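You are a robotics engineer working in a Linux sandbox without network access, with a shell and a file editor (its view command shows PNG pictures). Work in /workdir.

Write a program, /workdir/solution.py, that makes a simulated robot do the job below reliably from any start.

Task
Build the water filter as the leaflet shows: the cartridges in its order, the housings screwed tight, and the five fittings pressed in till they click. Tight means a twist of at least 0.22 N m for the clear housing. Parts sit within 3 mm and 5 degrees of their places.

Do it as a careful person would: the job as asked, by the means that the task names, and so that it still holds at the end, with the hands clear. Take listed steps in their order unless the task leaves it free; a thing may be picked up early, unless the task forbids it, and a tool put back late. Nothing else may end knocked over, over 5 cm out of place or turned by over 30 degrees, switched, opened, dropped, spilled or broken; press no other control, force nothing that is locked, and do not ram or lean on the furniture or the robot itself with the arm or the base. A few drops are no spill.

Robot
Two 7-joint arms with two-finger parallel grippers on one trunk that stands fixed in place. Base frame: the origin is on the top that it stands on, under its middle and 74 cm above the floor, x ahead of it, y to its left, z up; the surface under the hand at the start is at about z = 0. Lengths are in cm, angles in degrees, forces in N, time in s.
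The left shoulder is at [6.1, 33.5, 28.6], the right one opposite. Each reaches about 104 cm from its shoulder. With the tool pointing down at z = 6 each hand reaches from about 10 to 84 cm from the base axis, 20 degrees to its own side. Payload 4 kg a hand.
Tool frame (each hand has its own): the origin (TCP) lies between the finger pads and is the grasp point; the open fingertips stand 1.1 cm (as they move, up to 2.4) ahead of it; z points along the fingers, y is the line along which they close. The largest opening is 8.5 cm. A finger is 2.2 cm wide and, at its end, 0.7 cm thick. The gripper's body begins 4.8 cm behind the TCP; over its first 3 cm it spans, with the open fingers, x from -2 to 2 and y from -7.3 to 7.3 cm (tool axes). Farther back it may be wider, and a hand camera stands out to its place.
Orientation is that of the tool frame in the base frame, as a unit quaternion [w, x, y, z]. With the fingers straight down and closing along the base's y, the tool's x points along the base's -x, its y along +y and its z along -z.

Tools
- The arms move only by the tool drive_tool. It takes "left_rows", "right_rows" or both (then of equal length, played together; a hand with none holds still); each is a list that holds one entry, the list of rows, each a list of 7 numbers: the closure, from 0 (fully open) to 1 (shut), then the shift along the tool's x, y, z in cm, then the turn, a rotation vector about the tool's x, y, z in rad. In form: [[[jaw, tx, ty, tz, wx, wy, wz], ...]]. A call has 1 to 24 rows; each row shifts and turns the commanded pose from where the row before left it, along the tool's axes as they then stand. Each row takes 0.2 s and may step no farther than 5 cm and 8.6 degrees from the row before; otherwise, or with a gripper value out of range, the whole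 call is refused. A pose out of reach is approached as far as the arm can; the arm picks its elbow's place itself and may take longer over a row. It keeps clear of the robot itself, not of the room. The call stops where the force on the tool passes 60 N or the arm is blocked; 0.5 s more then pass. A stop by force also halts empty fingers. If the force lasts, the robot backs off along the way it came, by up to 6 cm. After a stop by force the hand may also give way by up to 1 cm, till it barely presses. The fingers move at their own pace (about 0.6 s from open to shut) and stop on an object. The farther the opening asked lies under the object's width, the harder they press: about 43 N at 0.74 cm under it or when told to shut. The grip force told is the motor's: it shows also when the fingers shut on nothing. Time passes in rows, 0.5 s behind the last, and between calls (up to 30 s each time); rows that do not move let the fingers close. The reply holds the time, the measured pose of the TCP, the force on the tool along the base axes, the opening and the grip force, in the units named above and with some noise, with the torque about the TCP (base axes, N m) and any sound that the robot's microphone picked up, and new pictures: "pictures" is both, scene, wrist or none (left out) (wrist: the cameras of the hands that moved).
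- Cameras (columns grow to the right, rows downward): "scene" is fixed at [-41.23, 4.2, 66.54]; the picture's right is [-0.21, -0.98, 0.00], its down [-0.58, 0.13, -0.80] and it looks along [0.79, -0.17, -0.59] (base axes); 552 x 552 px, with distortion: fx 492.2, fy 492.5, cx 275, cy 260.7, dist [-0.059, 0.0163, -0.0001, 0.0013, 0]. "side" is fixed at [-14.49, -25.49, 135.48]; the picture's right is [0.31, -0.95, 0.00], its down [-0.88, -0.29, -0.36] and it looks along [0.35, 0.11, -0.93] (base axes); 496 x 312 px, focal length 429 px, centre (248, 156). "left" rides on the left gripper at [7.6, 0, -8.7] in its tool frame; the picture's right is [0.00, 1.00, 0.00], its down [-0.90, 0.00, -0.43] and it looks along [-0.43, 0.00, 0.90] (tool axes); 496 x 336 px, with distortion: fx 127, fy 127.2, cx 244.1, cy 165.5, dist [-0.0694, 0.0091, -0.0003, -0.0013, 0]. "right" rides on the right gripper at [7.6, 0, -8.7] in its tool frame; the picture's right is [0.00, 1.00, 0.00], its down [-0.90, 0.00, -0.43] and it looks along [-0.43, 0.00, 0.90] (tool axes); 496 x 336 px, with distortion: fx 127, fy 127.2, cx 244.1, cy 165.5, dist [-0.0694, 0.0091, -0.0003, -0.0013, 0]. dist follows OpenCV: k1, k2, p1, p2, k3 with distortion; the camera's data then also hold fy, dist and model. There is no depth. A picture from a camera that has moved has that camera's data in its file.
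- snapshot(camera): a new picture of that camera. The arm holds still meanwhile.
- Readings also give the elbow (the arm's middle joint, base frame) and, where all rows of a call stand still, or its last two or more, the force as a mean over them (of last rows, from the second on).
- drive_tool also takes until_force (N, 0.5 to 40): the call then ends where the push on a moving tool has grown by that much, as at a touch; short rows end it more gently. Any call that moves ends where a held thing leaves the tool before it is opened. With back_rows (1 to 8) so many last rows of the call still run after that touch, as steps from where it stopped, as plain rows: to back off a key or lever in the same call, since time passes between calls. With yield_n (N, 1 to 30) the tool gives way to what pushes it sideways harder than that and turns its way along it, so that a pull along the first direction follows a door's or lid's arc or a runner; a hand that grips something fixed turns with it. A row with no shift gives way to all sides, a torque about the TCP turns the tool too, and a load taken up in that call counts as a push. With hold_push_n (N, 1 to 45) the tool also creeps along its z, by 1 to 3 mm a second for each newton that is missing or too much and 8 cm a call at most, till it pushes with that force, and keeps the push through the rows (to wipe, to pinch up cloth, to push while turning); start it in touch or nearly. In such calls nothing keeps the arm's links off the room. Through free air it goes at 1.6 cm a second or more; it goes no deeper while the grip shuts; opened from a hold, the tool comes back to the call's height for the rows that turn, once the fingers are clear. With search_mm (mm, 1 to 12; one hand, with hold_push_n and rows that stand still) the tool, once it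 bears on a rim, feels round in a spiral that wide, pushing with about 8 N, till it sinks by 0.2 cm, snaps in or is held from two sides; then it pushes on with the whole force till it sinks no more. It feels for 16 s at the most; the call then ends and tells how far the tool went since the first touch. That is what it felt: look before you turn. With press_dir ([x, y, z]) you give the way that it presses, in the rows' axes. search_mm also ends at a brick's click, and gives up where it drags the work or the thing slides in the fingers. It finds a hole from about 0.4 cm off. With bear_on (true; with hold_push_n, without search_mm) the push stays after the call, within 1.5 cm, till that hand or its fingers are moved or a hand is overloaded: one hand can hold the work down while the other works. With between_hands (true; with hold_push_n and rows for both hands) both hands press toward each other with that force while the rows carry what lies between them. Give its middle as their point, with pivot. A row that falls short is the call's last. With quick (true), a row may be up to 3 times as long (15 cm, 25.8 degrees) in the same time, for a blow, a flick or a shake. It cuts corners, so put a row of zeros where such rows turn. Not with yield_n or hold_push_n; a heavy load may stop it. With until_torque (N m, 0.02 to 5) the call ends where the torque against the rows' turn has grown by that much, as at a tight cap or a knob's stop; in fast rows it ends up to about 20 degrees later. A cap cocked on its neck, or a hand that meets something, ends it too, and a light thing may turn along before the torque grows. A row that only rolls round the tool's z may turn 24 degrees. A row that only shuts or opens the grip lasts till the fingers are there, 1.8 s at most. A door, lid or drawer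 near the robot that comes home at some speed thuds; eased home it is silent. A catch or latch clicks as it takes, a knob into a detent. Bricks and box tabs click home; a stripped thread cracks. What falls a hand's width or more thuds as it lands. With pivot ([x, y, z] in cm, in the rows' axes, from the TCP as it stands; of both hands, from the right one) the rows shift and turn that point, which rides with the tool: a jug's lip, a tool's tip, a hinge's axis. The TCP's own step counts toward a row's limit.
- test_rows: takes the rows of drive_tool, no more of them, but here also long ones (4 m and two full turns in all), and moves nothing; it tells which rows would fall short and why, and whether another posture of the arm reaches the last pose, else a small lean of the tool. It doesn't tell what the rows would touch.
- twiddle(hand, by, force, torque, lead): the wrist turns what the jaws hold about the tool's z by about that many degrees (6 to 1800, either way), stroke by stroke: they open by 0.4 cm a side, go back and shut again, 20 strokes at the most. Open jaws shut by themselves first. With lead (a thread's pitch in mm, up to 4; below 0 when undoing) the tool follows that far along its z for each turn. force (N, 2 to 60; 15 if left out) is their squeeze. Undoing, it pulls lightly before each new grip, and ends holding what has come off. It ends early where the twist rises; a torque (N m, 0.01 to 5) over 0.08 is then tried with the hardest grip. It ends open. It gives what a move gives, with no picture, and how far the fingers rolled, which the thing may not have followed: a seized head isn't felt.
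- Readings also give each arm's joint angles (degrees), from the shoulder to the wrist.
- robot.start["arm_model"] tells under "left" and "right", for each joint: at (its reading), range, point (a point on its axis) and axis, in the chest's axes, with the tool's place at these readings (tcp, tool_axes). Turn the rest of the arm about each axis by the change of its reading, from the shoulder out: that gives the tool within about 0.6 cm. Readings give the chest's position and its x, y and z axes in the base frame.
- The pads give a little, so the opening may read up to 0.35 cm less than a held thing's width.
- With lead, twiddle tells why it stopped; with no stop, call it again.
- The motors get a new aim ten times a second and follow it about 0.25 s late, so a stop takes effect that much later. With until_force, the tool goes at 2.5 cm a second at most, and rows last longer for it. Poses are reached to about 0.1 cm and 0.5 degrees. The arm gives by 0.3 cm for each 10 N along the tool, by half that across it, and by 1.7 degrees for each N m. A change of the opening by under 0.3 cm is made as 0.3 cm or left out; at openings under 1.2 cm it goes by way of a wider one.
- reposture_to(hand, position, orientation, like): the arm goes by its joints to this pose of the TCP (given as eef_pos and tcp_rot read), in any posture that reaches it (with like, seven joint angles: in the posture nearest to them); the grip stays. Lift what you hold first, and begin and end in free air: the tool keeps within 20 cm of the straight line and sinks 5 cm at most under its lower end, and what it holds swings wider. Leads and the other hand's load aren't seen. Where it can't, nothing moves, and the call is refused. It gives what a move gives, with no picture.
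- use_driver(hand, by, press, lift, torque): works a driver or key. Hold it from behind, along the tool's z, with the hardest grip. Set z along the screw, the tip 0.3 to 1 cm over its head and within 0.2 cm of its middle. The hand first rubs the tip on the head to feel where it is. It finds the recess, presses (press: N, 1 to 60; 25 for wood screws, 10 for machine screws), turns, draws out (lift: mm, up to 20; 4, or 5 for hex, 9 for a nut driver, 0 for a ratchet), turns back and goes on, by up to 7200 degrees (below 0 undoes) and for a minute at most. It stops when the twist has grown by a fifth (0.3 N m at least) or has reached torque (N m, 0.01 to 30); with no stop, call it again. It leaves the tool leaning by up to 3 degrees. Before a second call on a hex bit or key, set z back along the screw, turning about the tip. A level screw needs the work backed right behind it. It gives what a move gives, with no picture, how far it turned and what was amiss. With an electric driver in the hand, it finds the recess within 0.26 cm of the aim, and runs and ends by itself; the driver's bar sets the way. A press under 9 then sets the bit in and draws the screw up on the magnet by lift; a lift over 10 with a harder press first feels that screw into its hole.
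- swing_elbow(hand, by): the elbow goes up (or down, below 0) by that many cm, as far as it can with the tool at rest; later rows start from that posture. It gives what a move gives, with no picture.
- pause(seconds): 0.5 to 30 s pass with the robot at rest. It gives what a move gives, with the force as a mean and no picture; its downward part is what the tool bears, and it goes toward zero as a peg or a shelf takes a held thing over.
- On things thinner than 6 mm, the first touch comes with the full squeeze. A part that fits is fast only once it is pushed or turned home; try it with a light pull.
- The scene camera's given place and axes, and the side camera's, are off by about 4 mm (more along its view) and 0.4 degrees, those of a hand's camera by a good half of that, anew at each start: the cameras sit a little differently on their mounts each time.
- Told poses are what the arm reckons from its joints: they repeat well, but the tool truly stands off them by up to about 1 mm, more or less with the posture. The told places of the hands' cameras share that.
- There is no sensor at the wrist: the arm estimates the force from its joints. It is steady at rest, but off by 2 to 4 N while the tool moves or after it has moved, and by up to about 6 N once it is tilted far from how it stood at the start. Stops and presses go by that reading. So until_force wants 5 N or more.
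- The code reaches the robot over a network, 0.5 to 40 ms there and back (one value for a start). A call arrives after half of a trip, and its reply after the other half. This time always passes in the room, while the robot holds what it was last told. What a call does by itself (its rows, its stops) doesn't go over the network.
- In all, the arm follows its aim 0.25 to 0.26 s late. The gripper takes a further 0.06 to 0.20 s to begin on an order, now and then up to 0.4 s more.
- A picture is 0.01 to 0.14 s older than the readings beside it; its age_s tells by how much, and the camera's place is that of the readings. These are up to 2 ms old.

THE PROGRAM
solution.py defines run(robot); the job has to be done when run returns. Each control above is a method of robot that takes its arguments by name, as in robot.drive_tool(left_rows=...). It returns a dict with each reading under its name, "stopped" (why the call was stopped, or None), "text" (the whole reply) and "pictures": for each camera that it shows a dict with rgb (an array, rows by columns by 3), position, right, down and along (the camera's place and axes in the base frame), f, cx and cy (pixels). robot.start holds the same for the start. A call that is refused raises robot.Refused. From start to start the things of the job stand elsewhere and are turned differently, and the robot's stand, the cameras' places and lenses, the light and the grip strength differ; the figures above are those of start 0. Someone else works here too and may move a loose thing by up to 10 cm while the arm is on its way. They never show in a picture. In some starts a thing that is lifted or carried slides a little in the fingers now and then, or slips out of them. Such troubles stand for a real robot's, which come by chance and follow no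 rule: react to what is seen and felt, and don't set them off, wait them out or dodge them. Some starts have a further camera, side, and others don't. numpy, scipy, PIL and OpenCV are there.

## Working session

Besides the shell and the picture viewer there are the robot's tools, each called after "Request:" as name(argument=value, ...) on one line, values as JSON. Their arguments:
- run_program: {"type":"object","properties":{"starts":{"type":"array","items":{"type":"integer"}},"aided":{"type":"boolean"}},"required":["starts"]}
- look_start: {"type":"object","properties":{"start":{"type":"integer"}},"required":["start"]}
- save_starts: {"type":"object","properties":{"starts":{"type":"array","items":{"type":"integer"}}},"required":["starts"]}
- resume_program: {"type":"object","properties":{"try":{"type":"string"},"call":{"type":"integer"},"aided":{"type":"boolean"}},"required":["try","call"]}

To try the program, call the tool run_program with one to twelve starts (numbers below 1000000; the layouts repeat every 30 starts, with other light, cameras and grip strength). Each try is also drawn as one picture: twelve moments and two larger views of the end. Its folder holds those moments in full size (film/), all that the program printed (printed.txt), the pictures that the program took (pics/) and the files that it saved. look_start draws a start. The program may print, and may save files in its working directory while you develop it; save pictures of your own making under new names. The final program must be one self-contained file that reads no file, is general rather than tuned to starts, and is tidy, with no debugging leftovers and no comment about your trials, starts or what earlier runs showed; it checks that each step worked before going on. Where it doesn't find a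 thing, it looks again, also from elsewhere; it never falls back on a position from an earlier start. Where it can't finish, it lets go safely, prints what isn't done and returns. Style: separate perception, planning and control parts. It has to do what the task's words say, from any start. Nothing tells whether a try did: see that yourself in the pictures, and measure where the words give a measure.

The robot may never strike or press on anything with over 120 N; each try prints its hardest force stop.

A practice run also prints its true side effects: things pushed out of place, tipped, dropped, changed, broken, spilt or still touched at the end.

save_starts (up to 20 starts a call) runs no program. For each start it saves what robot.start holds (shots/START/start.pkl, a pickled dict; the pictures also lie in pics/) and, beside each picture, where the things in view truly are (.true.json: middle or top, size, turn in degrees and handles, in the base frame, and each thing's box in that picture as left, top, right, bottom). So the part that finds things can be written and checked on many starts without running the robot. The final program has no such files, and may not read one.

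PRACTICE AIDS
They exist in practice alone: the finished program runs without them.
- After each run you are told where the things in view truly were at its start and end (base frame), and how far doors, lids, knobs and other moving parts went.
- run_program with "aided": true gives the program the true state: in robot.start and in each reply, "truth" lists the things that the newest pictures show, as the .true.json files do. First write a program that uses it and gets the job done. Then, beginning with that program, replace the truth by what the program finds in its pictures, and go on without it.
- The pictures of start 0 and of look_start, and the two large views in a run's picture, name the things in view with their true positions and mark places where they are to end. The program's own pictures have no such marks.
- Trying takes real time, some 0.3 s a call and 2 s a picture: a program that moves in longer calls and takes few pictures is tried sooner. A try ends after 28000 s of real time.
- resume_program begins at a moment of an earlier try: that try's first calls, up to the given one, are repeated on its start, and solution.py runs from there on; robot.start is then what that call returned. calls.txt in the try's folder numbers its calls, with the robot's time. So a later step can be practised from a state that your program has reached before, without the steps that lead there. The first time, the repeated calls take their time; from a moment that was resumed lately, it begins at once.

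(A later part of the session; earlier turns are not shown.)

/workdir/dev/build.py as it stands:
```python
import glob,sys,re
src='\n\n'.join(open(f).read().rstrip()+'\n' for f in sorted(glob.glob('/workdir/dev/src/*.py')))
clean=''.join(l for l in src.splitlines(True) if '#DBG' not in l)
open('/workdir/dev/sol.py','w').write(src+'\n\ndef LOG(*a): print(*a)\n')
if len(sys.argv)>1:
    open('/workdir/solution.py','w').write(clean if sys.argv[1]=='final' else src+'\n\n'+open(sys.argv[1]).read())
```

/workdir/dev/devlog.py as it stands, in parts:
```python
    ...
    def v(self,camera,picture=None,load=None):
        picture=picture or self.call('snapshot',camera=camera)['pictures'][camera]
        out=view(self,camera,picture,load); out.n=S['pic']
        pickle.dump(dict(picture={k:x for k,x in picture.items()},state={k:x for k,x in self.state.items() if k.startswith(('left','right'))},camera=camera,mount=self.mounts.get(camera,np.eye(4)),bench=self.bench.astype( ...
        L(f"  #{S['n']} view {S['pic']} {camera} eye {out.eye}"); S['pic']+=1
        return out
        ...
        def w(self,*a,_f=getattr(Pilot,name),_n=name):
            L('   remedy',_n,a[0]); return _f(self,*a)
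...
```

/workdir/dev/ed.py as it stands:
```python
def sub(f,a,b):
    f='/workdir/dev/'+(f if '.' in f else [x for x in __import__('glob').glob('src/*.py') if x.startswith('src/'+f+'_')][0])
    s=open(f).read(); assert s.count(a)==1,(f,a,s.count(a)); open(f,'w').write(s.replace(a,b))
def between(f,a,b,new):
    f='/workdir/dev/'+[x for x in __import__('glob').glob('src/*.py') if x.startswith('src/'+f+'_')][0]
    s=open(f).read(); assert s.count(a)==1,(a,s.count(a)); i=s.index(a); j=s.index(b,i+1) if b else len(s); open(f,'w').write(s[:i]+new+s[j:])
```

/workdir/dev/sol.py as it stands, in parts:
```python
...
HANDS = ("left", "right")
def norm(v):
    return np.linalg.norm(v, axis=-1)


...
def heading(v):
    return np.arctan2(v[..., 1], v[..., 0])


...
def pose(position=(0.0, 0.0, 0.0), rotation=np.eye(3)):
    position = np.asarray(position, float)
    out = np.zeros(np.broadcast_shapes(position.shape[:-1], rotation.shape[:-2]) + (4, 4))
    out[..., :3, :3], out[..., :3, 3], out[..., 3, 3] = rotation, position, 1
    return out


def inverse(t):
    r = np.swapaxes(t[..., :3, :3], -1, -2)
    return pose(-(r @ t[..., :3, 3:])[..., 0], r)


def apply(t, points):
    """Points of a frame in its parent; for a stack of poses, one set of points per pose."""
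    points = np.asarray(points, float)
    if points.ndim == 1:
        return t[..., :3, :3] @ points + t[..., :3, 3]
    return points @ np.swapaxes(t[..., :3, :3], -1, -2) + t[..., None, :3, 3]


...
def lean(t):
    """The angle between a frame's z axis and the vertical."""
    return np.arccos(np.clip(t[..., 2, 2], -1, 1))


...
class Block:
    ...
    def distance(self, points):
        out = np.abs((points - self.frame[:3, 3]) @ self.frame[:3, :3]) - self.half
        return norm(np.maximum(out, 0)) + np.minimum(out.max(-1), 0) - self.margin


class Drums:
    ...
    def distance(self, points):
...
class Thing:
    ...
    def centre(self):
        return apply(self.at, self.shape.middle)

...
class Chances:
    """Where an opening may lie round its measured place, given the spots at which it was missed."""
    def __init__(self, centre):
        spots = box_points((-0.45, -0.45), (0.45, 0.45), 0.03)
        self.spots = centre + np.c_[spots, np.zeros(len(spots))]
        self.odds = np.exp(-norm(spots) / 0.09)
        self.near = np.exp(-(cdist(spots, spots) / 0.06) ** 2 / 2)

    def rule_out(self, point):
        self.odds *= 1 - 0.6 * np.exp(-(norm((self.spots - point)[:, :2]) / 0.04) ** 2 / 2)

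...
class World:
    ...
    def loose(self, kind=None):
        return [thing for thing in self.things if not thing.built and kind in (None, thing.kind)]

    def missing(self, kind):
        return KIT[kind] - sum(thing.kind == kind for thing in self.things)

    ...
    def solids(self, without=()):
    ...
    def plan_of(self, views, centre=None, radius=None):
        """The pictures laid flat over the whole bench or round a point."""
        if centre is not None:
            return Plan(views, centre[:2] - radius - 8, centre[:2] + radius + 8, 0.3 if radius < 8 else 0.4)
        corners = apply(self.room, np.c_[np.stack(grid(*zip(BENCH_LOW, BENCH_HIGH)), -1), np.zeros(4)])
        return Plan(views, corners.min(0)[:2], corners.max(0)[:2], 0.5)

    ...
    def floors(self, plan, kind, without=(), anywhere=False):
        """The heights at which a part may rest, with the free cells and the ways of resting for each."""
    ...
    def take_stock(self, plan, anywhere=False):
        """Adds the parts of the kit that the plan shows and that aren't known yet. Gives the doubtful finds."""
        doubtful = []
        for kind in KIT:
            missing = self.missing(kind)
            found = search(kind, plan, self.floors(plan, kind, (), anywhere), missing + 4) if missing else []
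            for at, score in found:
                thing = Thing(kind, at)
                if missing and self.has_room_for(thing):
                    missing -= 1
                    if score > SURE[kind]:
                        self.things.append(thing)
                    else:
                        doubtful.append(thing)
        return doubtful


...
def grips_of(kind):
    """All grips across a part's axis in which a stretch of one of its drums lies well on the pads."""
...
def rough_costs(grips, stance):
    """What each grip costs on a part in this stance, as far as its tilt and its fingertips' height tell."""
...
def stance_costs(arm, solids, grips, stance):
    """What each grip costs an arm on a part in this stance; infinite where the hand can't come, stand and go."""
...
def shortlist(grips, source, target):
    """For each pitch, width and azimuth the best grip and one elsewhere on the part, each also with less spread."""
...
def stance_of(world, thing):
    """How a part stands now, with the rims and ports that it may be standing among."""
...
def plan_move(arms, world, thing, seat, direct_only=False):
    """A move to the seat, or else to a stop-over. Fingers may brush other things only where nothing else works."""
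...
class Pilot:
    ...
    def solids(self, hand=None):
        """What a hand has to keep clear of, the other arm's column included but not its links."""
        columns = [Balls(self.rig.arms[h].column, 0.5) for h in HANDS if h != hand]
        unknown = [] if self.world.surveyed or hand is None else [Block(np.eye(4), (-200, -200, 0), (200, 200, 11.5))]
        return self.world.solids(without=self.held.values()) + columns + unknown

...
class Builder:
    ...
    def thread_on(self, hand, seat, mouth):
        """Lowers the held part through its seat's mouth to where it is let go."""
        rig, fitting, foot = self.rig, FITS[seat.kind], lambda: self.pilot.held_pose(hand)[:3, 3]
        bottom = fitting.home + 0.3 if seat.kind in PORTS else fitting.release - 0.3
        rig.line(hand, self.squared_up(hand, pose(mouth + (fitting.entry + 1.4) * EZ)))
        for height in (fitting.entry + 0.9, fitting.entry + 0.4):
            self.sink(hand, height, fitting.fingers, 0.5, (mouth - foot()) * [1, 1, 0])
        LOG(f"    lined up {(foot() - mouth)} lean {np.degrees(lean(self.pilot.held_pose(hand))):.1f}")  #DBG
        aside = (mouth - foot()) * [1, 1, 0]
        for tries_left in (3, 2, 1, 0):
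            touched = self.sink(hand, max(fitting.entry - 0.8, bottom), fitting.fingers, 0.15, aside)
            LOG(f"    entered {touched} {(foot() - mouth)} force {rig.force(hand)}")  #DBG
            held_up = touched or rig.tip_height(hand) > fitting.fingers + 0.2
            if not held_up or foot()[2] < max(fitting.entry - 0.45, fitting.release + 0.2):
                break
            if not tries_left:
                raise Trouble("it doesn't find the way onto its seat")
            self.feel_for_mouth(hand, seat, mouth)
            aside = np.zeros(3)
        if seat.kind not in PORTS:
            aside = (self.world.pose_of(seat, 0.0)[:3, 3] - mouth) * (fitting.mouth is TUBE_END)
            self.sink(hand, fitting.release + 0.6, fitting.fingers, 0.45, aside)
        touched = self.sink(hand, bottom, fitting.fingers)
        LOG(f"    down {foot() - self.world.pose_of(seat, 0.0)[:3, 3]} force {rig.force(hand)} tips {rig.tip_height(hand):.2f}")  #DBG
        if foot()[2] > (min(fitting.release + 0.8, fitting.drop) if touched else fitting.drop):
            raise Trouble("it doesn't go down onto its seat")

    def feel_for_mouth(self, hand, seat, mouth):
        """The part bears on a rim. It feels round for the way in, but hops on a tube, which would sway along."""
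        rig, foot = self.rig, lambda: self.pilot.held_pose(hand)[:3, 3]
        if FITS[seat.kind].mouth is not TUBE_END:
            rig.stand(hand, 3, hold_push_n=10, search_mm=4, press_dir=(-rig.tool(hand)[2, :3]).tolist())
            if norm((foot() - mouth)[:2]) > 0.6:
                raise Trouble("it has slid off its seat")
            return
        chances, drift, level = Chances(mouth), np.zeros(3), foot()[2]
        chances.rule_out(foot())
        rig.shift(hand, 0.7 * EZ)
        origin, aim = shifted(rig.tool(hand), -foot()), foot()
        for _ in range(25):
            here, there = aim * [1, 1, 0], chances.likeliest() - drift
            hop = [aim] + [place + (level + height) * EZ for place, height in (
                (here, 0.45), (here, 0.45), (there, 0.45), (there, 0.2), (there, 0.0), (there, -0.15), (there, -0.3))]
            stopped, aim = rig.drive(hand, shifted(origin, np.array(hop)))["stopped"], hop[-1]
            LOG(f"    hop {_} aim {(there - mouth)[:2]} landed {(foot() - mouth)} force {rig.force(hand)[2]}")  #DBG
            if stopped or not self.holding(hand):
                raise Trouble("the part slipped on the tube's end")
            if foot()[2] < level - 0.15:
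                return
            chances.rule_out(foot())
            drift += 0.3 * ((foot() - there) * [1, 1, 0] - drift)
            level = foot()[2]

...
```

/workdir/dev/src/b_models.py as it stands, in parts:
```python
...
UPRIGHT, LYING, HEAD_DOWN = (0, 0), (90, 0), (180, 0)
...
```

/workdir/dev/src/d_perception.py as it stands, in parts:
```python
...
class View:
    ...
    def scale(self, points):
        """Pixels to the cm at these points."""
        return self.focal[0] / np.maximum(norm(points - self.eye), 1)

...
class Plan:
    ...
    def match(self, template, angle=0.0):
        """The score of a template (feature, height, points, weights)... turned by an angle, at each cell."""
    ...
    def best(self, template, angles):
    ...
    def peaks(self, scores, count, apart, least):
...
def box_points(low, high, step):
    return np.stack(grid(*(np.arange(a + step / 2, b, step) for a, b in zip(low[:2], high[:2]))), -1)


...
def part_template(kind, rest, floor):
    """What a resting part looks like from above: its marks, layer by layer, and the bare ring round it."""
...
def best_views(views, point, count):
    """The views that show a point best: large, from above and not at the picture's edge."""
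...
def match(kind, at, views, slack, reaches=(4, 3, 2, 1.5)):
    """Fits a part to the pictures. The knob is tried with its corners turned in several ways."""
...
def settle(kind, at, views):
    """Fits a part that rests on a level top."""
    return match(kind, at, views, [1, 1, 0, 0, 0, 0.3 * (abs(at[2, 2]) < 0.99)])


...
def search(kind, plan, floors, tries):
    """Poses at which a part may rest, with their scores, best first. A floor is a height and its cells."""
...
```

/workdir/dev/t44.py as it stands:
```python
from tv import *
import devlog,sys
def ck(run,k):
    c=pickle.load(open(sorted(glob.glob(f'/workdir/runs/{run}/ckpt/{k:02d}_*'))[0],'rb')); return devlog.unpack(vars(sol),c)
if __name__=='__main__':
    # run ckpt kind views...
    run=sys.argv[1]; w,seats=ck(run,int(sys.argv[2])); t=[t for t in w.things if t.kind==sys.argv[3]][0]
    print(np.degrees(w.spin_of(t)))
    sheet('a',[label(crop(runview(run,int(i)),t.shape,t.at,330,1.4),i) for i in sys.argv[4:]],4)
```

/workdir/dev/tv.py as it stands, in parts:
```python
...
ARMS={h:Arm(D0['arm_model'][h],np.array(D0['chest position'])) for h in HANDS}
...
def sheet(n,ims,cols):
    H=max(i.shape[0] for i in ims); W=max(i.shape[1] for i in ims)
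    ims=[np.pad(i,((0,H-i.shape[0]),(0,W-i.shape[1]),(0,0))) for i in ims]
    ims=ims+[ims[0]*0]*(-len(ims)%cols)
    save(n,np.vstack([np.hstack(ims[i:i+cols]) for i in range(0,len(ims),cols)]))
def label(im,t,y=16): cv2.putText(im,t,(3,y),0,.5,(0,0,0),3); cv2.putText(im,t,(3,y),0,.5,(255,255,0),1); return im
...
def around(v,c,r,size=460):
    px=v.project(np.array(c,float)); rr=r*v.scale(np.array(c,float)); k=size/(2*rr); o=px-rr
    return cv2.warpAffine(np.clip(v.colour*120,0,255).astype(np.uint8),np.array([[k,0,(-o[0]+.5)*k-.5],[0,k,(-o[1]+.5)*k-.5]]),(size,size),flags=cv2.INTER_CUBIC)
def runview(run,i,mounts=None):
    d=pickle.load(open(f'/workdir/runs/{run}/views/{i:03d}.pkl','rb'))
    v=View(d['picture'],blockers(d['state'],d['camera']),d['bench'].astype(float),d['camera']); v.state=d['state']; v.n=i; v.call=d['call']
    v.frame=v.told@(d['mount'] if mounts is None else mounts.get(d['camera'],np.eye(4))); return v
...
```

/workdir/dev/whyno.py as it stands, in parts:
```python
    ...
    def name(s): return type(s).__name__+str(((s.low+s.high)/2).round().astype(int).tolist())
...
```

```bash
cd /workdir/dev; cat > t58.py <<'E'
from t44 import *
run=sys.argv[1]; p=np.array([float(x) for x in sys.argv[2].split(',')]); w,seats=ck(run,0)
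V=[runview(run,i) for i in range(1,int(sys.argv[3]))]; V=[v for v in V if v.camera in HANDS]
B=best_views(V,p,4); ims=[label(around(v,p,8,240),'%.1f'%v.scale(p)) for v in B]
print([(t.kind,t.centre.round()) for t in w.things if norm(t.centre-p)<9],{k:a[:2,3] for k,a in w.racks.items()})
print(settle('collar',pose(p*[1,1,0]),B)[1])
plan=w.plan_of(V); s,_=plan.best(part_template('collar',UPRIGHT,0.),[0]); d=norm(plan.points-p*[1,1,0]); cs=[t for t in w.things if t.kind=='collar']; al=w.floors(plan,'collar',cs)[-1][1]
print('template',s[d<1].max(),al[d<1].all(),[(plan.points[c][:2].round().tolist(),round(float(s[c]),2)) for c in plan.peaks(np.where(al,s,-9),12,2.5,0)])
sheet('a',ims,4)
E
python3 t58.py 029_start27 31.1,-36.1,0.6 23
```

```text
[] {'seal': array([19.92, 20.29]), 'spare': array([39.92, -0.21]), 'tube': array([-7.58,  9.79])}
0.6378931388315955
template 0.21215779 True [([-9.0, 29.0], 0.34), ([19.0, -30.0], 0.3), ([54.0, -12.0], 0.28), ([61.0, -7.0], 0.28), ([57.0, -7.0], 0.26), ([-10.0, 4.0], 0.24), ([33.0, -22.0], 0.24), ([-4.0, 10.0], 0.23), ([-1.0, 12.0], 0.22), ([-7.0, 7.0], 0.22), ([31.0, -36.0], 0.21), ([-2.0, 16.0], 0.21)]
```

View /workdir/v/a.png

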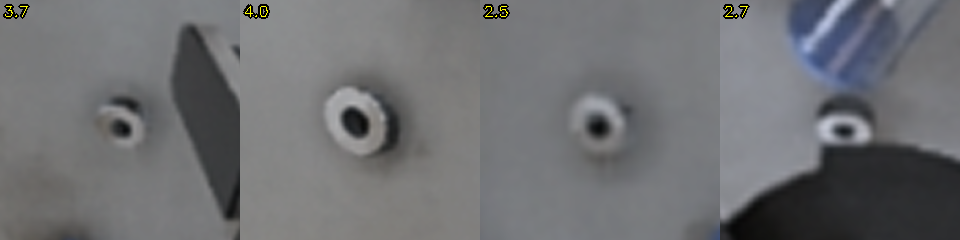

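```bash
cd /workdir/dev; cat > e6.py <<'E'
from ed import *
sub('f','''            missing = self.missing(kind)
            found = search(kind, plan, self.floors(plan, kind, (), anywhere), missing + 4) if missing else []
''','''            missing = self.missing(kind)
            tries = missing + (24 if kind == "collar" else 6)
            found = search(kind, plan, self.floors(plan, kind, (), anywhere), tries) if missing else []
''')
E
PYTHONPATH=. python3 e6.py; python3 build.py; cat > t59.py <<'E'
import re,glob
for f in sorted(glob.glob('/workdir/runs/029_*/log.txt')):
    out=[];cur=None
    for l in open(f):
        m=re.match(r'SEAT (\d+)',l)
        if m: k=int(m[1])
        m=re.search(r'take (\w+) (\w+) cost [\d.]+ pitch (\d+)',l)
        if m: tk=m[2][0]+m[3]
        m=re.search(r'mouth support ([\d.]+) off axis \[(.*?)\]',l)
        if m and 6<=k<=11: cur=[k,tk,0,'']; out.append(cur)
        if cur and 6<=k<=11:
            if re.match(r'\s+hop',l): cur[2]+=1
            if 'PRINT' in l: cur[3]='X'
    print(f.split('/')[3][-2:],' '.join(f'{k}{t}:{h}{x}' for k,t,h,x in out))
E
python3 t59.py
```

```text
24 6l0:0 7l15:0 8r15:0 9l15:0 10r30:16 11l15:75X 11l0:2
25 6l15:0 7r45:20 8l0:0 9l0:6 10r0:0 11l0:4
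26 6l0:0 7l0:0X 8r30:0 9l0:22 10l0:75X 10l0:23 11l30:8
27 6r45:0 7r30:0X 8r15:0X 8r0:0 9l0:63X 9l15:0X 10l15:75X 10l15:52X 10r0:2X
28 6l0:0 7l15:0 8r15:0 9r0:1 10l15:1 11l0:4
29 6r15:0 7r15:0 8l0:0 9r0:8 10r0:1 11r15:1
43 6l15:0 7r0:0 8r15:0 9l0:25 10r0:0 11r0:0
44 6l15:0 7r15:0 8l0:0 9r0:0 10r0:1 11l30:75X 11l0:32
45 6l15:0 7l0:0 8l0:0 9r0:11 10l0:26 11r15:0
46 6l15:0 7l30:0 8l0:0X 9l0:0 10l0:0 11l0:1
47 6l0:0 7l0:0 8l15:0 9r0:0 10r0:0 11r30:0
49 6r0:0 7r30:0 8l0:0 9r0:0 10r0:3 11l0:2
```

```bash
cd /workdir/dev; cat > t60.py <<'E'
import re,glob,numpy as np,cv2
ims=[]
for f in sorted(glob.glob('/workdir/runs/029_*/log.txt')):
    cur=None; A=[]
    for l in open(f):
        m=re.match(r'SEAT (\d+)',l)
        if m: k=int(m[1])
        m=re.search(r'take (\w+) (\w+) cost [\d.]+ pitch (\d+)',l)
        if m: tk=m[2][0]+m[3]
        m=re.search(r' view (\d+) ',l)
        if m: v=int(m[1])
        if 'mouth support' in l and 6<=k<=11: cur=dict(k=k,tk=tk,v=v,p=[],l=l.strip()[14:]); A.append(cur)
        m=re.search(r'(?:landed|entered \w+) \[(.*?)\]',l)
        if m and cur and 6<=k<=11: cur['p'].append([float(x) for x in m[1].split()])
    for c in A:
        P=np.array(c['p'])
        if len(P)<9: continue
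        im=np.full((220,220,3),255,np.uint8)
        for r in (.1,.2,.3): cv2.circle(im,(110,110),int(r*300),(200,200,200))
        for x,y,z in P: cv2.circle(im,(int(110+x*300),int(110-y*300)),2 if z>P[0,2]-.15 else 4,(0,0,0) if z>P[0,2]-.15 else (0,0,255),-1)
        cv2.putText(im,f"{f.split('/')[3][-2:]} {c['k']}{c['tk']} v{c['v']} z{P[0,2]:.2f}",(2,12),0,.45,(255,0,0)); ims.append(im); print(f.split('/')[3][-2:],c['k'],c['l'])
while len(ims)%6: ims.append(ims[0]*0)
cv2.imwrite('/workdir/v/a.png',np.vstack([np.hstack(ims[i:i+6]) for i in range(0,len(ims),6)]))
E
python3 t60.py
```

```text
24 10 0.55 off axis [-0.07  0.04] singles [ 0.05 -0.02]0.75 [-0.06  0.09]0.69 [0.04 0.17]0.52
24 11 0.49 off axis [0.03 0.04] singles [-0.01 -0.01]0.59 [0.13 0.04]0.51 [ 0.01 -0.13]0.52
25 7 0.47 off axis [-0.04  0.01] singles [-0.03 -0.01]0.52 [ 0.01 -0.  ]0.45 [0. 0.]0.00
26 9 0.43 off axis [ 0.05 -0.11] singles [-0.02  0.05]0.51 [ 0.01 -0.03]0.56 [-0.04  0.01]0.20
26 10 0.28 off axis [-0.01  0.03] singles [-0.05 -0.09]0.29 [-0.04  0.07]0.47 [ 0.06 -0.05]0.16
26 10 0.30 off axis [0.04 0.07] singles [ 0.04 -0.02]0.37 [-0.    0.01]0.33 [-0.   -0.07]0.25
26 11 0.38 off axis [-0.06 -0.02] singles [ 0.   -0.01]0.36 [-0.02  0.07]0.40 [0. 0.]0.00
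27 9 0.43 off axis [0.02 0.03] singles [-0.01  0.01]0.49 [0.04 0.  ]0.48 [-0.09  0.  ]0.29
27 10 0.46 off axis [-0.06  0.03] singles [ 0.   -0.03]0.43 [-0.01  0.02]0.51 [0. 0.]0.00
27 10 0.36 off axis [-0.04  0.02] singles [-0.07 -0.01]0.42 [ 0.01 -0.  ]0.32 [0. 0.]0.00
29 9 0.57 off axis [-0.11  0.02] singles [0.03 0.  ]0.64 [-0.01 -0.05]0.67 [0.03 0.09]0.56
43 9 0.48 off axis [ 0.01 -0.06] singles [-0.02 -0.03]0.52 [0.07 0.12]0.55 [0. 0.]0.00
44 11 0.46 off axis [ 0.06 -0.05] singles [-0.08 -0.14]0.49 [0.08 0.02]0.51 [0. 0.]0.00
44 11 0.42 off axis [-0.02  0.1 ] singles [ 0.08 -0.01]0.47 [-0.05 -0.04]0.45 [ 0.07 -0.02]0.45
45 9 0.64 off axis [-0.04  0.01] singles [-0.   -0.02]0.73 [0.06 0.02]0.66 [-0.03  0.01]0.59
45 10 0.54 off axis [-0.09 -0.03] singles [-0.   -0.03]0.58 [-0.04  0.03]0.62 [ 0.01 -0.02]0.37
```

View /workdir/v/a.png

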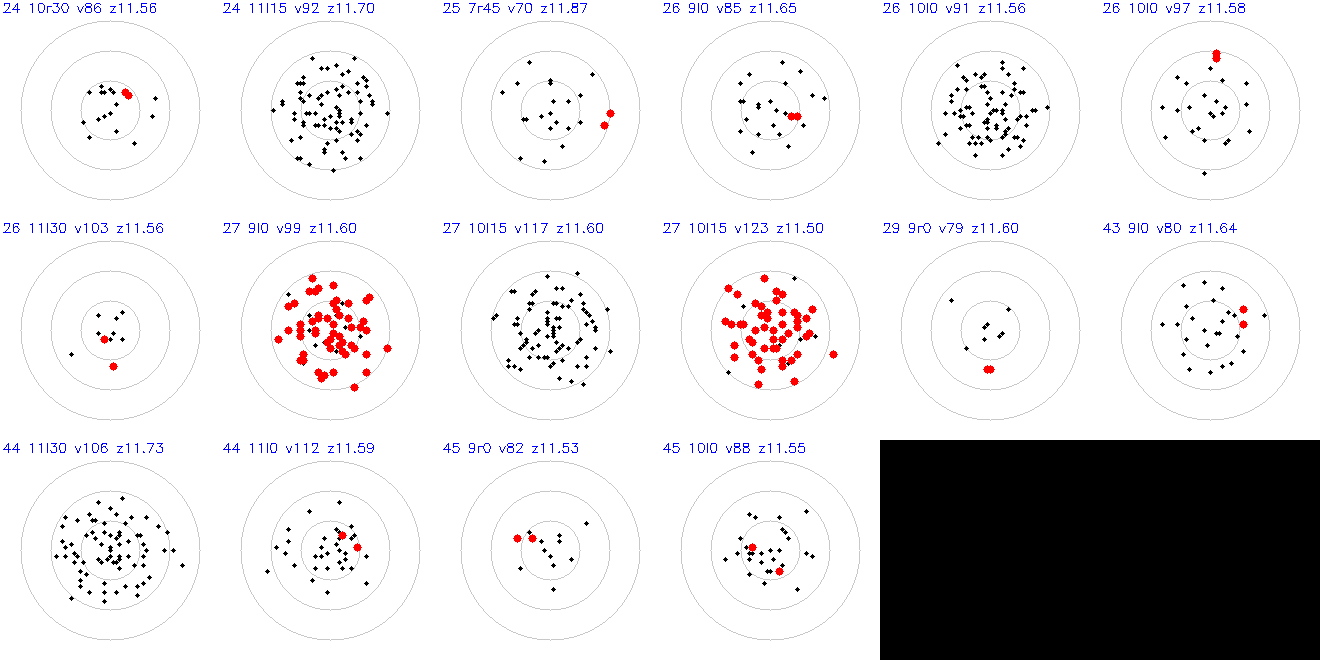

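```bash
cd /workdir/dev; cat > t61.py <<'E'
from tv import *
rng=np.random.default_rng(0)
spots=box_points((-.51,-.51),(.51,.51),.03); D=cdist(spots,spots); 
for cap in (.045,.07):
  for prior,k,sg in ((.09,.6,.04),(.09,.8,.05),(.13,.8,.05),(.13,.9,.06),(.09,.9,.06)):
    near=np.exp(-(D/.06)**2/2); N=[]
    for _ in range(200):
        true=rng.normal(0,rng.choice([.07,.16],p=[.6,.4]),2); odds=np.exp(-norm(spots)/prior)
        for n in range(200):
            p=spots[(near@odds).argmax()]+rng.normal(0,.055,2)
            if norm(p-true)<cap: break
            odds*=1-k*np.exp(-(norm(spots-p)/sg)**2/2)
        N.append(n)
    N=np.array(N); print(cap,prior,k,sg,'mean %.1f'%np.minimum(N,75).mean(),'>25 %.2f >75 %.2f'%((N>25).mean(),(N>75).mean()))
E
python3 t61.py
```

```text
0.045 0.09 0.6 0.04 mean 23.6 >25 0.34 >75 0.12
0.045 0.09 0.8 0.05 mean 24.0 >25 0.34 >75 0.17
0.045 0.13 0.8 0.05 mean 28.0 >25 0.41 >75 0.20
0.045 0.13 0.9 0.06 mean 30.7 >25 0.44 >75 0.28
0.045 0.09 0.9 0.06 mean 30.1 >25 0.40 >75 0.26
0.07 0.09 0.6 0.04 mean 12.2 >25 0.14 >75 0.06
0.07 0.09 0.8 0.05 mean 12.6 >25 0.14 >75 0.04
0.07 0.13 0.8 0.05 mean 10.6 >25 0.14 >75 0.00
0.07 0.13 0.9 0.06 mean 11.7 >25 0.15 >75 0.05
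0.07 0.09 0.9 0.06 mean 11.0 >25 0.10 >75 0.04
```

```bash
cd /workdir/dev; for r in 44 28 24 49 46 26 45; do echo "== $r"; awk '/^ *#[0-9]/{n=$1} /PRINT/{print n, substr($0,7,130)}' /workdir/runs/029_start$r/log.txt | uniq -f1 -c; done
```

```text
== 44
      3 #142 the seal of socket 1: it sits askew
      1 #764 the collar of socket 3: it doesn't find the way onto its seat
      1 #867 the housing of socket 1: the left arm was stopped on its way: stopped in row 5 (left hand): the held thing left the tool; the comm
      1 #1301 the knob: no grip is free
      1 #1312 the knob: the part is no longer where it was
      1 #1322 the knob: the part slipped as it was lifted
      1 #1408 The filter is built.
== 28
      1 #648 the plug: there is no place to put it down
      1 #844 the tap: it isn't on its seat
      1 #882 the tap: the part is no longer where it was
      1 #886 the tap: no grip is free
      2 #898 the tap: the part is no longer where it was
      1 #1077 The filter is built.
== 24
      1 #505 the collar of socket 3: it doesn't find the way onto its seat
      2 #561 the housing of socket 1: the left hand finds no way
      1 #1128 The filter is built.
== 49
      1 #69 the seal of socket 1: it doesn't go down onto its seat
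      1 #860 the connector: the part slipped out
      2 #933 the tap: the fingers met something
      1 #1065 The filter is built.
== 46
      1 #420 the collar of socket 1: the grip missed
      1 #431 the collar of socket 1: the part is no longer where it was
      1 #1135 The filter is built.
== 26
      1 #327 the orange cartridge of socket 3: the part is no longer where it was
      1 #512 the collar of socket 2: it doesn't find the way onto its seat
      1 #743 the housing of socket 3: the part is no longer where it was
      1 #991 the connector: it doesn't find the way onto its seat
      1 #1204 The filter is built.
== 45
      1 #97 the seal of socket 2: the left arm was stopped on its way: stopped in row 1 (left hand): the force on the tool passed its limit at
      1 #728 the plug: there is no place to put it down
      1 #1023 The filter is built.
```

```bash
cd /workdir/dev; cat > e7.py <<'E'
from ed import *
sub('f','np.exp(-norm(spots) / 0.09)','np.exp(-norm(spots) / 0.11)')
sub('f','self.odds *= 1 - 0.6 * np.exp(-(norm((self.spots - point)[:, :2]) / 0.04) ** 2 / 2)','self.odds *= 1 - 0.7 * np.exp(-(norm((self.spots - point)[:, :2]) / 0.045) ** 2 / 2)')
sub('f','''        self.spots = centre + np.c_''','''        self.centre, self.spots = centre, centre + np.c_''')
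sub('j','''        aside = (mouth - foot()) * [1, 1, 0]
        for tries_left''','''        aside, chances = (mouth - foot()) * [1, 1, 0], Chances(mouth)
        for tries_left''')
sub('j','self.feel_for_mouth(hand, seat, mouth)','self.feel_for_mouth(hand, seat, chances)')
sub('j','def feel_for_mouth(self, hand, seat, mouth):','def feel_for_mouth(self, hand, seat, chances):')
sub('j','if norm((foot() - mouth)[:2]) > 0.6:','if norm((foot() - chances.centre)[:2]) > 0.6:')
sub('j','chances, drift, level = Chances(mouth), np.zeros(3), foot()[2]','drift, level = np.zeros(3), foot()[2]')
sub('j','aim {(there - mouth)[:2]} landed {(foot() - mouth)}','aim {(there - chances.centre)[:2]} landed {(foot() - chances.centre)}')
E
PYTHONPATH=. python3 e7.py; python3 build.py; ./lg 029_start44 1280 1408 s | cut -c1-160; ./lg 029_start44 1310 1324 | cut -c1-160 | grep "^#"
```

```text
inspect tap score 0.31 off [0. 0. -0.] lean 0.5
face tap off by -1.4
#1287 r n8 {uf7.0} t2072 p[30.37,-2.34,9.24] F[1.1,1.5,0.1] w1.37 !r8 touch; the commanded pose now lies on the row's line,as far along as the tool got
press push 0 off [0.02 0.03 0.13] w 1.37 clicks 0
press push 5 off [0. 0.02 0.11] w 1.37 clicks 0
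press push 12 off [-0.01 0.05 0.09] w 1.37 clicks 0
#1290 r n1 t2074 p[30.39,-2.33,9.07] F[5.7,1.5,18.6] w1.37 heard: snap
press push 18 off [0.04 0.04 -0.04] w 1.37 clicks 1
inspect tap score 0.29 off [0. 0. -0.] lean 1.8
SEAT 19 the knob call 1296 t 2079 cpu 122
leaning 0.47 lean 3
locate knob score 0.47 newest 0.53 lean 0 at [58.16 -13.86 1.5 ] moved [-1.52 0.9 0.32]
PRINT the knob: no grip is free
locate knob score 0.00 newest 0.00 lean 0 at [58.16 -13.86 1.5 ] moved [0. 0. 0.]
leaning 0.00 lean 0
locate knob score 0.00 newest 0.00 lean 0 at [58.16 -13.86 1.5 ] moved [0. 0. 0.]
leaning 0.00 lean 0
locate knob score 0.00 newest 0.00 lean 0 at [58.16 -13.86 1.5 ] moved [0. 0. 0.]
PRINT the knob: the part is no longer where it was
locate knob score 0.51 newest 0.46 lean 180 at [61.26 -23.25 1.5 ] moved [0.03 0. 0. ]
leaning 0.46 lean 177
locate knob score 0.36 newest 0.21 lean 180 at [61.28 -23.25 1.5 ] moved [0.02 0. 0. ]
take knob right cost 26.5 pitch 135 width 3.1 open 5.3 via [31.89 -15.29 1.84]
grasp width 3.00 of 3.10 error [0.06 -0.04 0.01] force [1.6 3. 2. ] grip 53.7
#1322 r n4 t2122 p[60.38,-22.86,7.13] F[1.0,-0.1,2.0] w0.0 !r4 the held thing left the tool
PRINT the knob: the part slipped as it was lifted
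remedy raise_elbow right
locate knob score 0.36 newest 0.32 lean 180 at [62.61 -23.33 1.5 ] moved [-0.02 -0.19 -0. ]
leaning 0.31 lean 174
locate knob score 0.22 newest 0.15 lean 180 at [62.63 -23.32 1.5 ] moved [0.02 0.01 0. ]
take knob right cost 26.5 pitch 135 width 3.1 open 5.3 via [31.89 -15.29 1.84]
grasp width 2.97 of 3.10 error [-0.02 0.04 -0.05] force [0.8 1.8 2.8] grip 53.7
in hand 0.13 free 0.36 change [-0.05 -0.06 -0.18] pitch 0.3 width 2.97
locate knob score 0.44 newest 0.44 lean 60 at [30.1 -14.02 1.19] moved [-0.26 0.84 -0.36]
leaning 0.45 lean 86
locate knob score 0.39 newest 0.42 lean 90 at [30.34 -14.23 1.52] moved [0.24 -0.21 0.33]
leaning 0.51 lean 87
locate knob score 0.50 newest 0.56 lean 90 at [30.31 -14.2 1.52] moved [-0.03 0.03 0. ]
take knob left cost 23.4 pitch 60 width 3.1 open 5.3 via None
grasp width 2.97 of 3.10 error [0.03 -0.02 -0.11] force [-0.6 -1.2 1. ] grip 53.5
in hand 0.16 free 0.28 change [0.02 0.13 0.27] pitch 4.4 width 2.97
in hand 0.07 free 0.07 change [-0. -0.03 -0. ] pitch 0.0 width 2.97
mouth support 0.53 off axis [0.01 -0.01] singles [0.02 0. ]0.71 [-0.01 -0. ]0.63 [0.05 0.03]0.30
lined up [0.09 -0.06 4.55] lean 0.3
entered False [0.05 0.06 3.49] force [1.6 -1.1 5.5]
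down [0.1 0.03 3.32] force [0.6 0.4 5.8] tips 5.27
bore covered 1.00
inspect knob score 0.28 off [-0.07 0.04 -0. ] lean 0.0
face knob off by -15.4
grasp width 3.00 of 3.10 error [-0.04 -0.03 -0.02] force [-0.5 2.7 2.4] grip 54.0
bore covered 1.00
inspect knob score 0.30 off [-0.07 -0.03 -0. ] lean 0.0
face knob off by 0.9
#1400 l n8 {uf7.0} t2252 p[23.68,-2.78,8.74] F[-0.2,-0.2,0.8] w0.0 !r8 touch; the commanded pose now lies on the row's line,as far along as the tool got
press push 0 off [0. 0.01 0.31] w 0.0 clicks 0
press push 9 off [0. -0. 0.29] w 0.0 clicks 0
press push 20 off [0.01 -0.02 0.28] w 0.0 clicks 0
#1403 l n1 t2254 p[23.65,-2.77,8.59] F[-3.8,7.8,27.6] w0.0 heard: snap
press push 27 off [-0.03 0.02 0.16] w 0.0 clicks 1
bore covered 1.00
inspect knob score 0.32 off [-0.22 0.02 -0. ] lean 0.0
PRINT The filter is built.
#1310 r n7 t2098 p[58.58,-22.41,15.05] F[0.7,1.4,0.3] w5.35
#1311 r n1 t2099 p[59.96,-23.36,15.03] F[1.5,0.6,1.3] w5.35
#1312 view 187 right
#1313 r n2 t2104 p[57.34,-25.53,8.5] F[1.7,0.1,2.1] w5.35
#1314 view 188 right
#1315 r n10 t2110 p[58.76,-21.48,7.24] F[3.2,-0.2,2.0] w5.35
#1316 r n6 t2112 p[57.26,-20.68,6.52] F[1.9,0.2,2.6] w5.35
#1317 view 189 right
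#1318 r n1 t2116 p[57.44,-20.64,6.29] F[1.6,0.5,2.7] w5.35
#1319 r n9 {uf8.0} t2118 p[59.78,-22.3,3.44] F[1.0,3.2,1.5] w5.35
#1320 r n5 {uf8.0} t2119 p[60.43,-22.85,2.55] F[1.7,3.0,1.8] w5.35
#1321 r n1 t2121 p[60.41,-22.86,2.55] F[1.6,3.0,2.0] w3.0
#1322 r n4 t2122 p[60.38,-22.86,7.13] F[1.0,-0.1,2.0] w0.0 !r4 the held thing left the tool
#1323 r n2 t2123 p[60.39,-22.89,12.22] F[2.2,1.8,0.7] w0.0
#1324 swing r n0 {'by': 3.04537932961977} t2125 p[60.4,-22.88,12.17] F[2.4,0.4,1.1] w0.0
```

```bash
cd /workdir/dev; ./lg 029_start44 1296 1309 | grep view; cat > t62.py <<'E'
from t44 import *
run='029_start44'; w,seats=ck(run,19); s=seats[19]; t=w.loose('knob')[0]
print(t.centre,np.degrees(lean(t.at)),'in room',apply(inverse(w.room),t.centre),{k:(a[:2,3],np.degrees(heading(a[:3,0]))) for k,a in w.racks.items()},w.leaflet[:3,3])
ims=[around(runview(run,i),t.centre,9,330) for i in (181,182,183)]; sheet('a',ims,3)
for at in (t.at,pose((58.16,-13.86,0))):
    t.at=at; solids=w.solids(without=[t]); name=lambda s:type(s).__name__+str(((s.low+s.high)/2).round().astype(int).tolist())
    print([(name(x),x.distance(t.centre[None]).round(1)) for x in solids if x.distance(t.centre[None])<8])
    for slack in (0,.6,1.2):
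        src=replace(stance_of(w,t),slack=slack); g=shortlist(grips_of('knob'),src,src)
        for h,a in ARMS.items():
            cs=stance_costs(a,solids,g,src); print(slack,h,np.isfinite(rough_costs(g,src)).sum(),np.isfinite(cs).sum(),cs.min())
    m=plan_move(ARMS,w,t,s); print(m and (m.hand,m.costs[0],m.stopover))
E
python3 t62.py
```

```text
#1298 view 181 right
#1301 view 182 right
#1303 view 183 right
#1305 view 184 right
#1307 view 185 right
#1309 view 186 right
[ 59.69 -14.76   1.18] 59.99999947165614 in room [26.7  31.51  1.18] {'seal': (array([43.8 , 29.13]), np.float64(94.00000033905859)), 'spare': (array([42.8 , -3.87]), np.float64(90.00000250447816)), 'tube': (array([27.3 , 38.63]), np.float64(0.0))} [54.25 12.12 -0.  ]
[('Block[72, 12, 7]', array([5.2]))]
0 left 68 0 inf
0 right 68 0 inf
0.6 left 68 0 inf
0.6 right 68 0 inf
1.2 left 68 0 inf
1.2 right 68 0 inf
None
[('Block[72, 12, 7]', array([4.3]))]
0 left 360 36 2.6669900052315896
0 right 360 84 1.4431111076505276
0.6 left 360 42 2.6669900052315896
0.6 right 360 94 1.4431111076505276
1.2 left 360 50 2.6669900052315896
1.2 right 360 108 1.4431111076505276
('right', np.float64(2.8866646240298275), None)
```

View /workdir/v/a.png

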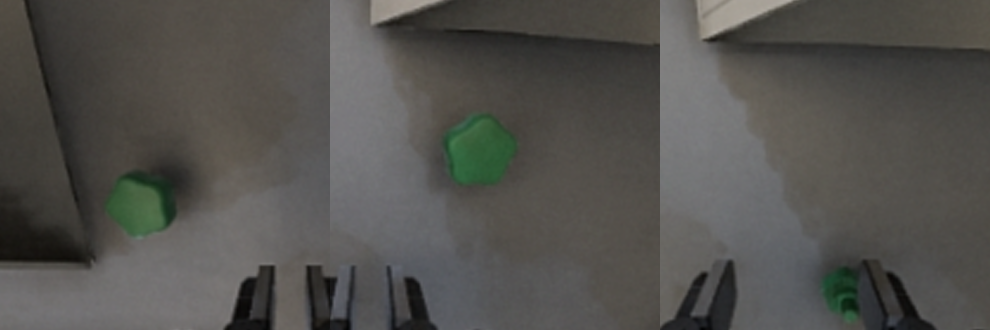

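```bash
cd /workdir/dev; ./lg 029_start28 630 660 qp | cut -c1-170; echo; ./lg 029_start45 708 730 qp | cut -c1-170
```

```text
#630 l n1 t1108 p[27.59,-6.69,15.46] F[1.3,-0.7,-2.1] w4.15 q[30,38,-49,98,33,59,106]
#631 l n9 {uf7.0} t1110 p[27.6,-6.7,15.02] F[0.2,-1.0,0.1] w4.15 q[31,38,-49,98,34,58,106] !r8 touch; the commanded pose now lies on the row's line,as far along as the to
#632 l n1 t1111 p[27.67,-6.78,15.65] F[0.4,0.1,-1.0] w4.15 q[30,38,-49,98,33,59,106]
housing tight True foot 3.34
#633 l n1 t1112 p[27.62,-6.74,15.61] F[0.7,-0.4,-1.4] w4.5 q[30,38,-49,98,33,59,106]
#634 l n4 t1114 p[27.59,-6.67,21.38] F[0.1,-0.7,-1.9] w4.5 q[28,34,-53,93,29,67,110]
#635 pause r n0 {'seconds': 0.5} t1115 p[62.97,-33.54,54.01] F[0.2,0.1,0.3] w7.28 q[-11,14,-15,58,6,74,-3]
SEAT 15 the plug call 635 t 1115 cpu 59
#636 r n11 t1119 p[45.31,-26.59,8.22] F[-1.6,-0.3,0.8] w3.13 q[-6,33,-21,113,19,37,33]
path cost 3.6 rows 11 miss 0.09 qerr 1.2 swivel -12 cpu 61
#637 view 119 right
locate plug score 0.97 newest 0.88 lean 180 at [47.57 -22.81 1.3 ] moved [-0.03 -0.06 0. ]
#638 r n8 t1123 p[48.68,-24.59,7.99] F[-0.8,-1.1,-0.5] w3.13 q[-4,45,-12,90,-4,63,-4]
#639 r n4 t1125 p[50.69,-24.7,7.9] F[-3.7,-1.5,-0.5] w3.13 q[-2,53,-5,75,-12,78,-27]
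path cost 75.3 rows 12 miss 0.12 qerr 0.8 swivel -5 cpu 62
#640 r n1 t1126 p[50.67,-24.69,7.86] F[-3.9,-0.9,1.0] w1.83 q[-2,53,-5,75,-12,78,-27]
#641 view 120 right
leaning 0.81 lean 178
locate plug score 0.82 newest 0.62 lean 180 at [47.57 -22.81 1.3 ] moved [0. 0.01 0. ]
take plug right cost 72.6 pitch 150 width 0.96 open 1.9 via [11.64 17.1 1.22]
#642 r n1 t1126 p[50.64,-24.58,7.6] F[-2.4,-0.5,1.2] w1.8 q[-2,53,-5,76,-12,78,-27]
#643 r n7 {uf8.0} t1128 p[49.28,-23.76,4.95] F[-1.6,-2.1,0.5] w1.83 q[-1,54,-5,80,-12,72,-26]
#644 r n5 {uf8.0} t1130 p[48.76,-23.54,3.96] F[-2.5,-1.3,1.1] w1.83 q[-1,54,-5,81,-12,71,-26]
#645 r n1 t1131 p[48.76,-23.54,3.96] F[-2.5,-1.3,1.3] w0.99 q[-1,54,-5,81,-12,71,-26]
grasp width 0.99 of 0.96 error [-0. 0.04 -0.03] force [-2.5 -1.3 1.3] grip 47.5
#646 r n4 t1132 p[48.73,-23.49,8.51] F[-1.0,-2.1,-2.3] w0.99 q[-1,50,-5,80,-12,76,-27]
remedy clear_way right
remedy raise_elbow right
remedy clear_way right
remedy detour right
#647 r n6 t1135 p[53.95,-33.6,22.0] F[0.0,1.2,0.7] w0.99 q[-5,28,-7,87,3,66,-2]
path cost 1.2 rows 6 miss 0.08 qerr 0.3 swivel -4 cpu 63
remedy clear_way right
remedy reposture right
remedy detour right
#648 r n4 t1139 p[52.05,-33.47,35.9] F[-1.0,-1.8,0.8] w0.99 q[-5,20,-7,72,2,88,-1]
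path cost 0.8 rows 4 miss 0.13 qerr 0.5 swivel -4 cpu 65
remedy clear_way right
remedy reposture right
remedy clear_way right
PRINT the plug: there is no place to put it down
#649 r n1 t1141 p[52.05,-33.51,40.42] F[-1.7,-1.3,-1.3] w0.99 q[-5,21,-7,63,2,96,-1]
#650 l n10 t1144 p[39.92,33.52,16.99] F[-1.1,-0.2,0.0] w4.5 q[-43,24,-55,116,25,52,154]
path cost 3.0 rows 10 miss 0.08 qerr 0.5 swivel 23 cpu 66
#651 r n13 t1147 p[51.76,-35.23,7.1] F[1.6,0.1,3.9] w0.99 q[65,69,53,108,18,34,-126]
path cost 10.5 rows 13 miss 0.08 qerr 31.9 swivel 47 cpu 66
#652 view 121 right
in hand 0.78 free 0.78 change [-0. -0. -0.] pitch -0.0 width 0.99
#653 r n1 t1149 p[51.73,-35.29,5.73] F[0.4,0.7,3.7] w0.99 q[65,70,52,108,17,34,-127]
#654 r n6 {uf7.0} t1150 p[51.69,-35.3,3.15] F[-1.4,0.0,3.9] w0.99 q[64,74,51,107,16,32,-128]
#655 r n4 {uf7.0} t1152 p[51.75,-35.27,2.41] F[-0.7,1.1,3.9] w0.99 q[64,75,50,107,15,32,-129]
#656 r n1 t1153 p[51.75,-35.27,2.41] F[-0.7,1.1,4.0] w2.51 q[64,75,50,107,15,32,-129]
#657 r n3 t1154 p[50.45,-31.54,4.68] F[0.2,-0.1,2.2] w2.51 q[68,71,49,106,16,39,-129]
remedy raise_elbow right
#658 swing r n0 {'by': 8.701484970572338} t1156 p[50.53,-31.62,4.73] F[-0.6,0.3,2.9] w2.51 q[39,59,4,104,62,64,-168]
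#659 r n8 t1159 p[52.58,-33.37,7.89] F[-0.2,-0.3,0.9] w2.85 q[-18,40,-27,100,25,45,-111]
path cost 2.1 rows 8 miss 0.07 qerr 0.9 swivel -18 cpu 67
#660 view 122 right
locate plug score 0.84 newest 0.77 lean 90 at [52.34 -37.68 0.91] moved [-0.22 0.13 -0. ]
remedy clear_way right
remedy raise_elbow right

#708 l n1 t1261 p[23.27,3.05,15.34] F[-0.5,1.9,-0.8] w4.15 q[44,19,-21,117,10,46,31]
#709 l n9 {uf7.0} t1263 p[23.3,3.05,15.04] F[-0.6,0.8,0.8] w4.15 q[44,20,-21,118,10,45,30] !r7 touch; the commanded pose now lies on the row's line,as far along as the to
#710 l n1 t1264 p[23.26,3.07,15.62] F[0.2,0.0,-1.4] w4.15 q[44,19,-21,117,9,46,31]
housing tight True foot 3.38
#711 l n1 t1265 p[23.27,3.07,15.62] F[0.3,-0.1,-1.4] w4.5 q[44,19,-21,117,9,46,31]
#712 l n4 t1266 p[23.25,3.07,21.38] F[0.1,-0.6,-1.4] w4.5 q[42,13,-22,112,6,57,34]
#713 pause r n0 {'seconds': 0.5} t1267 p[62.97,-33.65,54.0] F[0.4,-0.6,-2.8] w4.96 q[15,13,24,60,-10,74,-84]
SEAT 15 the plug call 713 t 1267 cpu 67
#714 l n10 t1272 p[49.1,35.42,32.03] F[-0.7,-0.4,0.1] w4.5 q[-4,17,-2,84,0,80,77]
#715 l n4 t1273 p[47.74,52.95,35.94] F[1.4,0.0,-0.1] w4.5 q[-23,21,5,71,-2,88,92]
path cost 3.2 rows 14 miss 0.09 qerr 1.9 swivel -2 cpu 68
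#716 r n10 t1277 p[54.96,-4.63,25.91] F[-0.8,-2.1,-0.7] w3.16 q[36,29,4,78,6,62,-52]
#717 r n7 t1279 p[38.01,14.77,8.35] F[-0.9,-1.3,-0.9] w3.16 q[51,49,-10,75,9,57,-33]
path cost 4.9 rows 17 miss 0.09 qerr 0.3 swivel -9 cpu 68
#718 view 123 right
locate plug score 0.89 newest 0.82 lean 180 at [42.23 17.08 1.3 ] moved [0.42 0.09 0. ]
#719 r n10 t1282 p[43.33,14.53,7.83] F[-1.6,0.7,-2.6] w3.16 q[35,51,-8,78,-24,50,-69]
#720 r n2 t1283 p[44.03,13.95,7.79] F[-1.1,1.5,-0.6] w3.16 q[31,52,-9,79,-31,50,-76]
path cost 72.1 rows 12 miss 0.10 qerr 0.7 swivel -8 cpu 69
#721 view 124 right
leaning 0.77 lean 177
locate plug score 0.81 newest 0.67 lean 180 at [42.25 17.1 1.3 ] moved [0.02 0.02 0. ]
take plug right cost 69.4 pitch 150 width 0.96 open 3.2 via [4.16 14.81 1.22]
#722 r n1 t1285 p[43.97,14.14,7.48] F[-0.6,-0.4,-0.4] w3.16 q[32,52,-8,79,-31,50,-76]
#723 r n6 {uf8.0} t1287 p[43.25,15.44,5.07] F[-0.6,0.2,-2.2] w3.16 q[33,55,-9,78,-31,48,-76]
#724 r n6 {uf8.0} t1289 p[43.0,15.86,3.9] F[-0.7,-0.4,0.2] w3.16 q[34,56,-9,79,-32,46,-76]
#725 r n1 t1290 p[43.01,15.87,3.92] F[-0.2,-0.2,-0.6] w0.99 q[34,56,-9,79,-32,46,-76]
grasp width 0.99 of 0.96 error [0.06 -0.04 -0.02] force [-0.2 -0.2 -0.6] grip 49.7
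#726 r n4 t1291 p[42.97,15.83,8.4] F[-0.7,1.0,-2.0] w0.99 q[34,51,-8,78,-31,50,-79]
remedy clear_way right
remedy raise_elbow right
remedy clear_way right
remedy detour right
#727 r n8 t1295 p[49.66,-13.26,21.91] F[-0.8,-0.1,-1.3] w0.99 q[31,27,11,88,-5,66,-84]
path cost 1.9 rows 8 miss 0.19 qerr 0.5 swivel 5 cpu 71
remedy clear_way right
remedy reposture right
remedy detour right
#728 r n4 t1300 p[47.63,-14.06,36.02] F[-1.8,-1.1,-0.7] w0.99 q[32,20,11,72,-4,88,-86]
path cost 0.8 rows 4 miss 0.07 qerr 0.2 swivel 4 cpu 74
remedy clear_way right
remedy reposture right
remedy clear_way right
PRINT the plug: there is no place to put it down
#729 r n1 t1302 p[47.66,-14.09,40.45] F[-0.6,-1.5,-1.6] w0.99 q[31,20,11,64,-4,96,-86]
#730 r n8 t1304 p[47.19,-29.62,7.18] F[0.6,0.1,-1.9] w0.99 q[63,59,31,112,44,46,-148]
path cost 7.7 rows 8 miss 0.14 qerr 2.8 swivel 25 cpu 75
```

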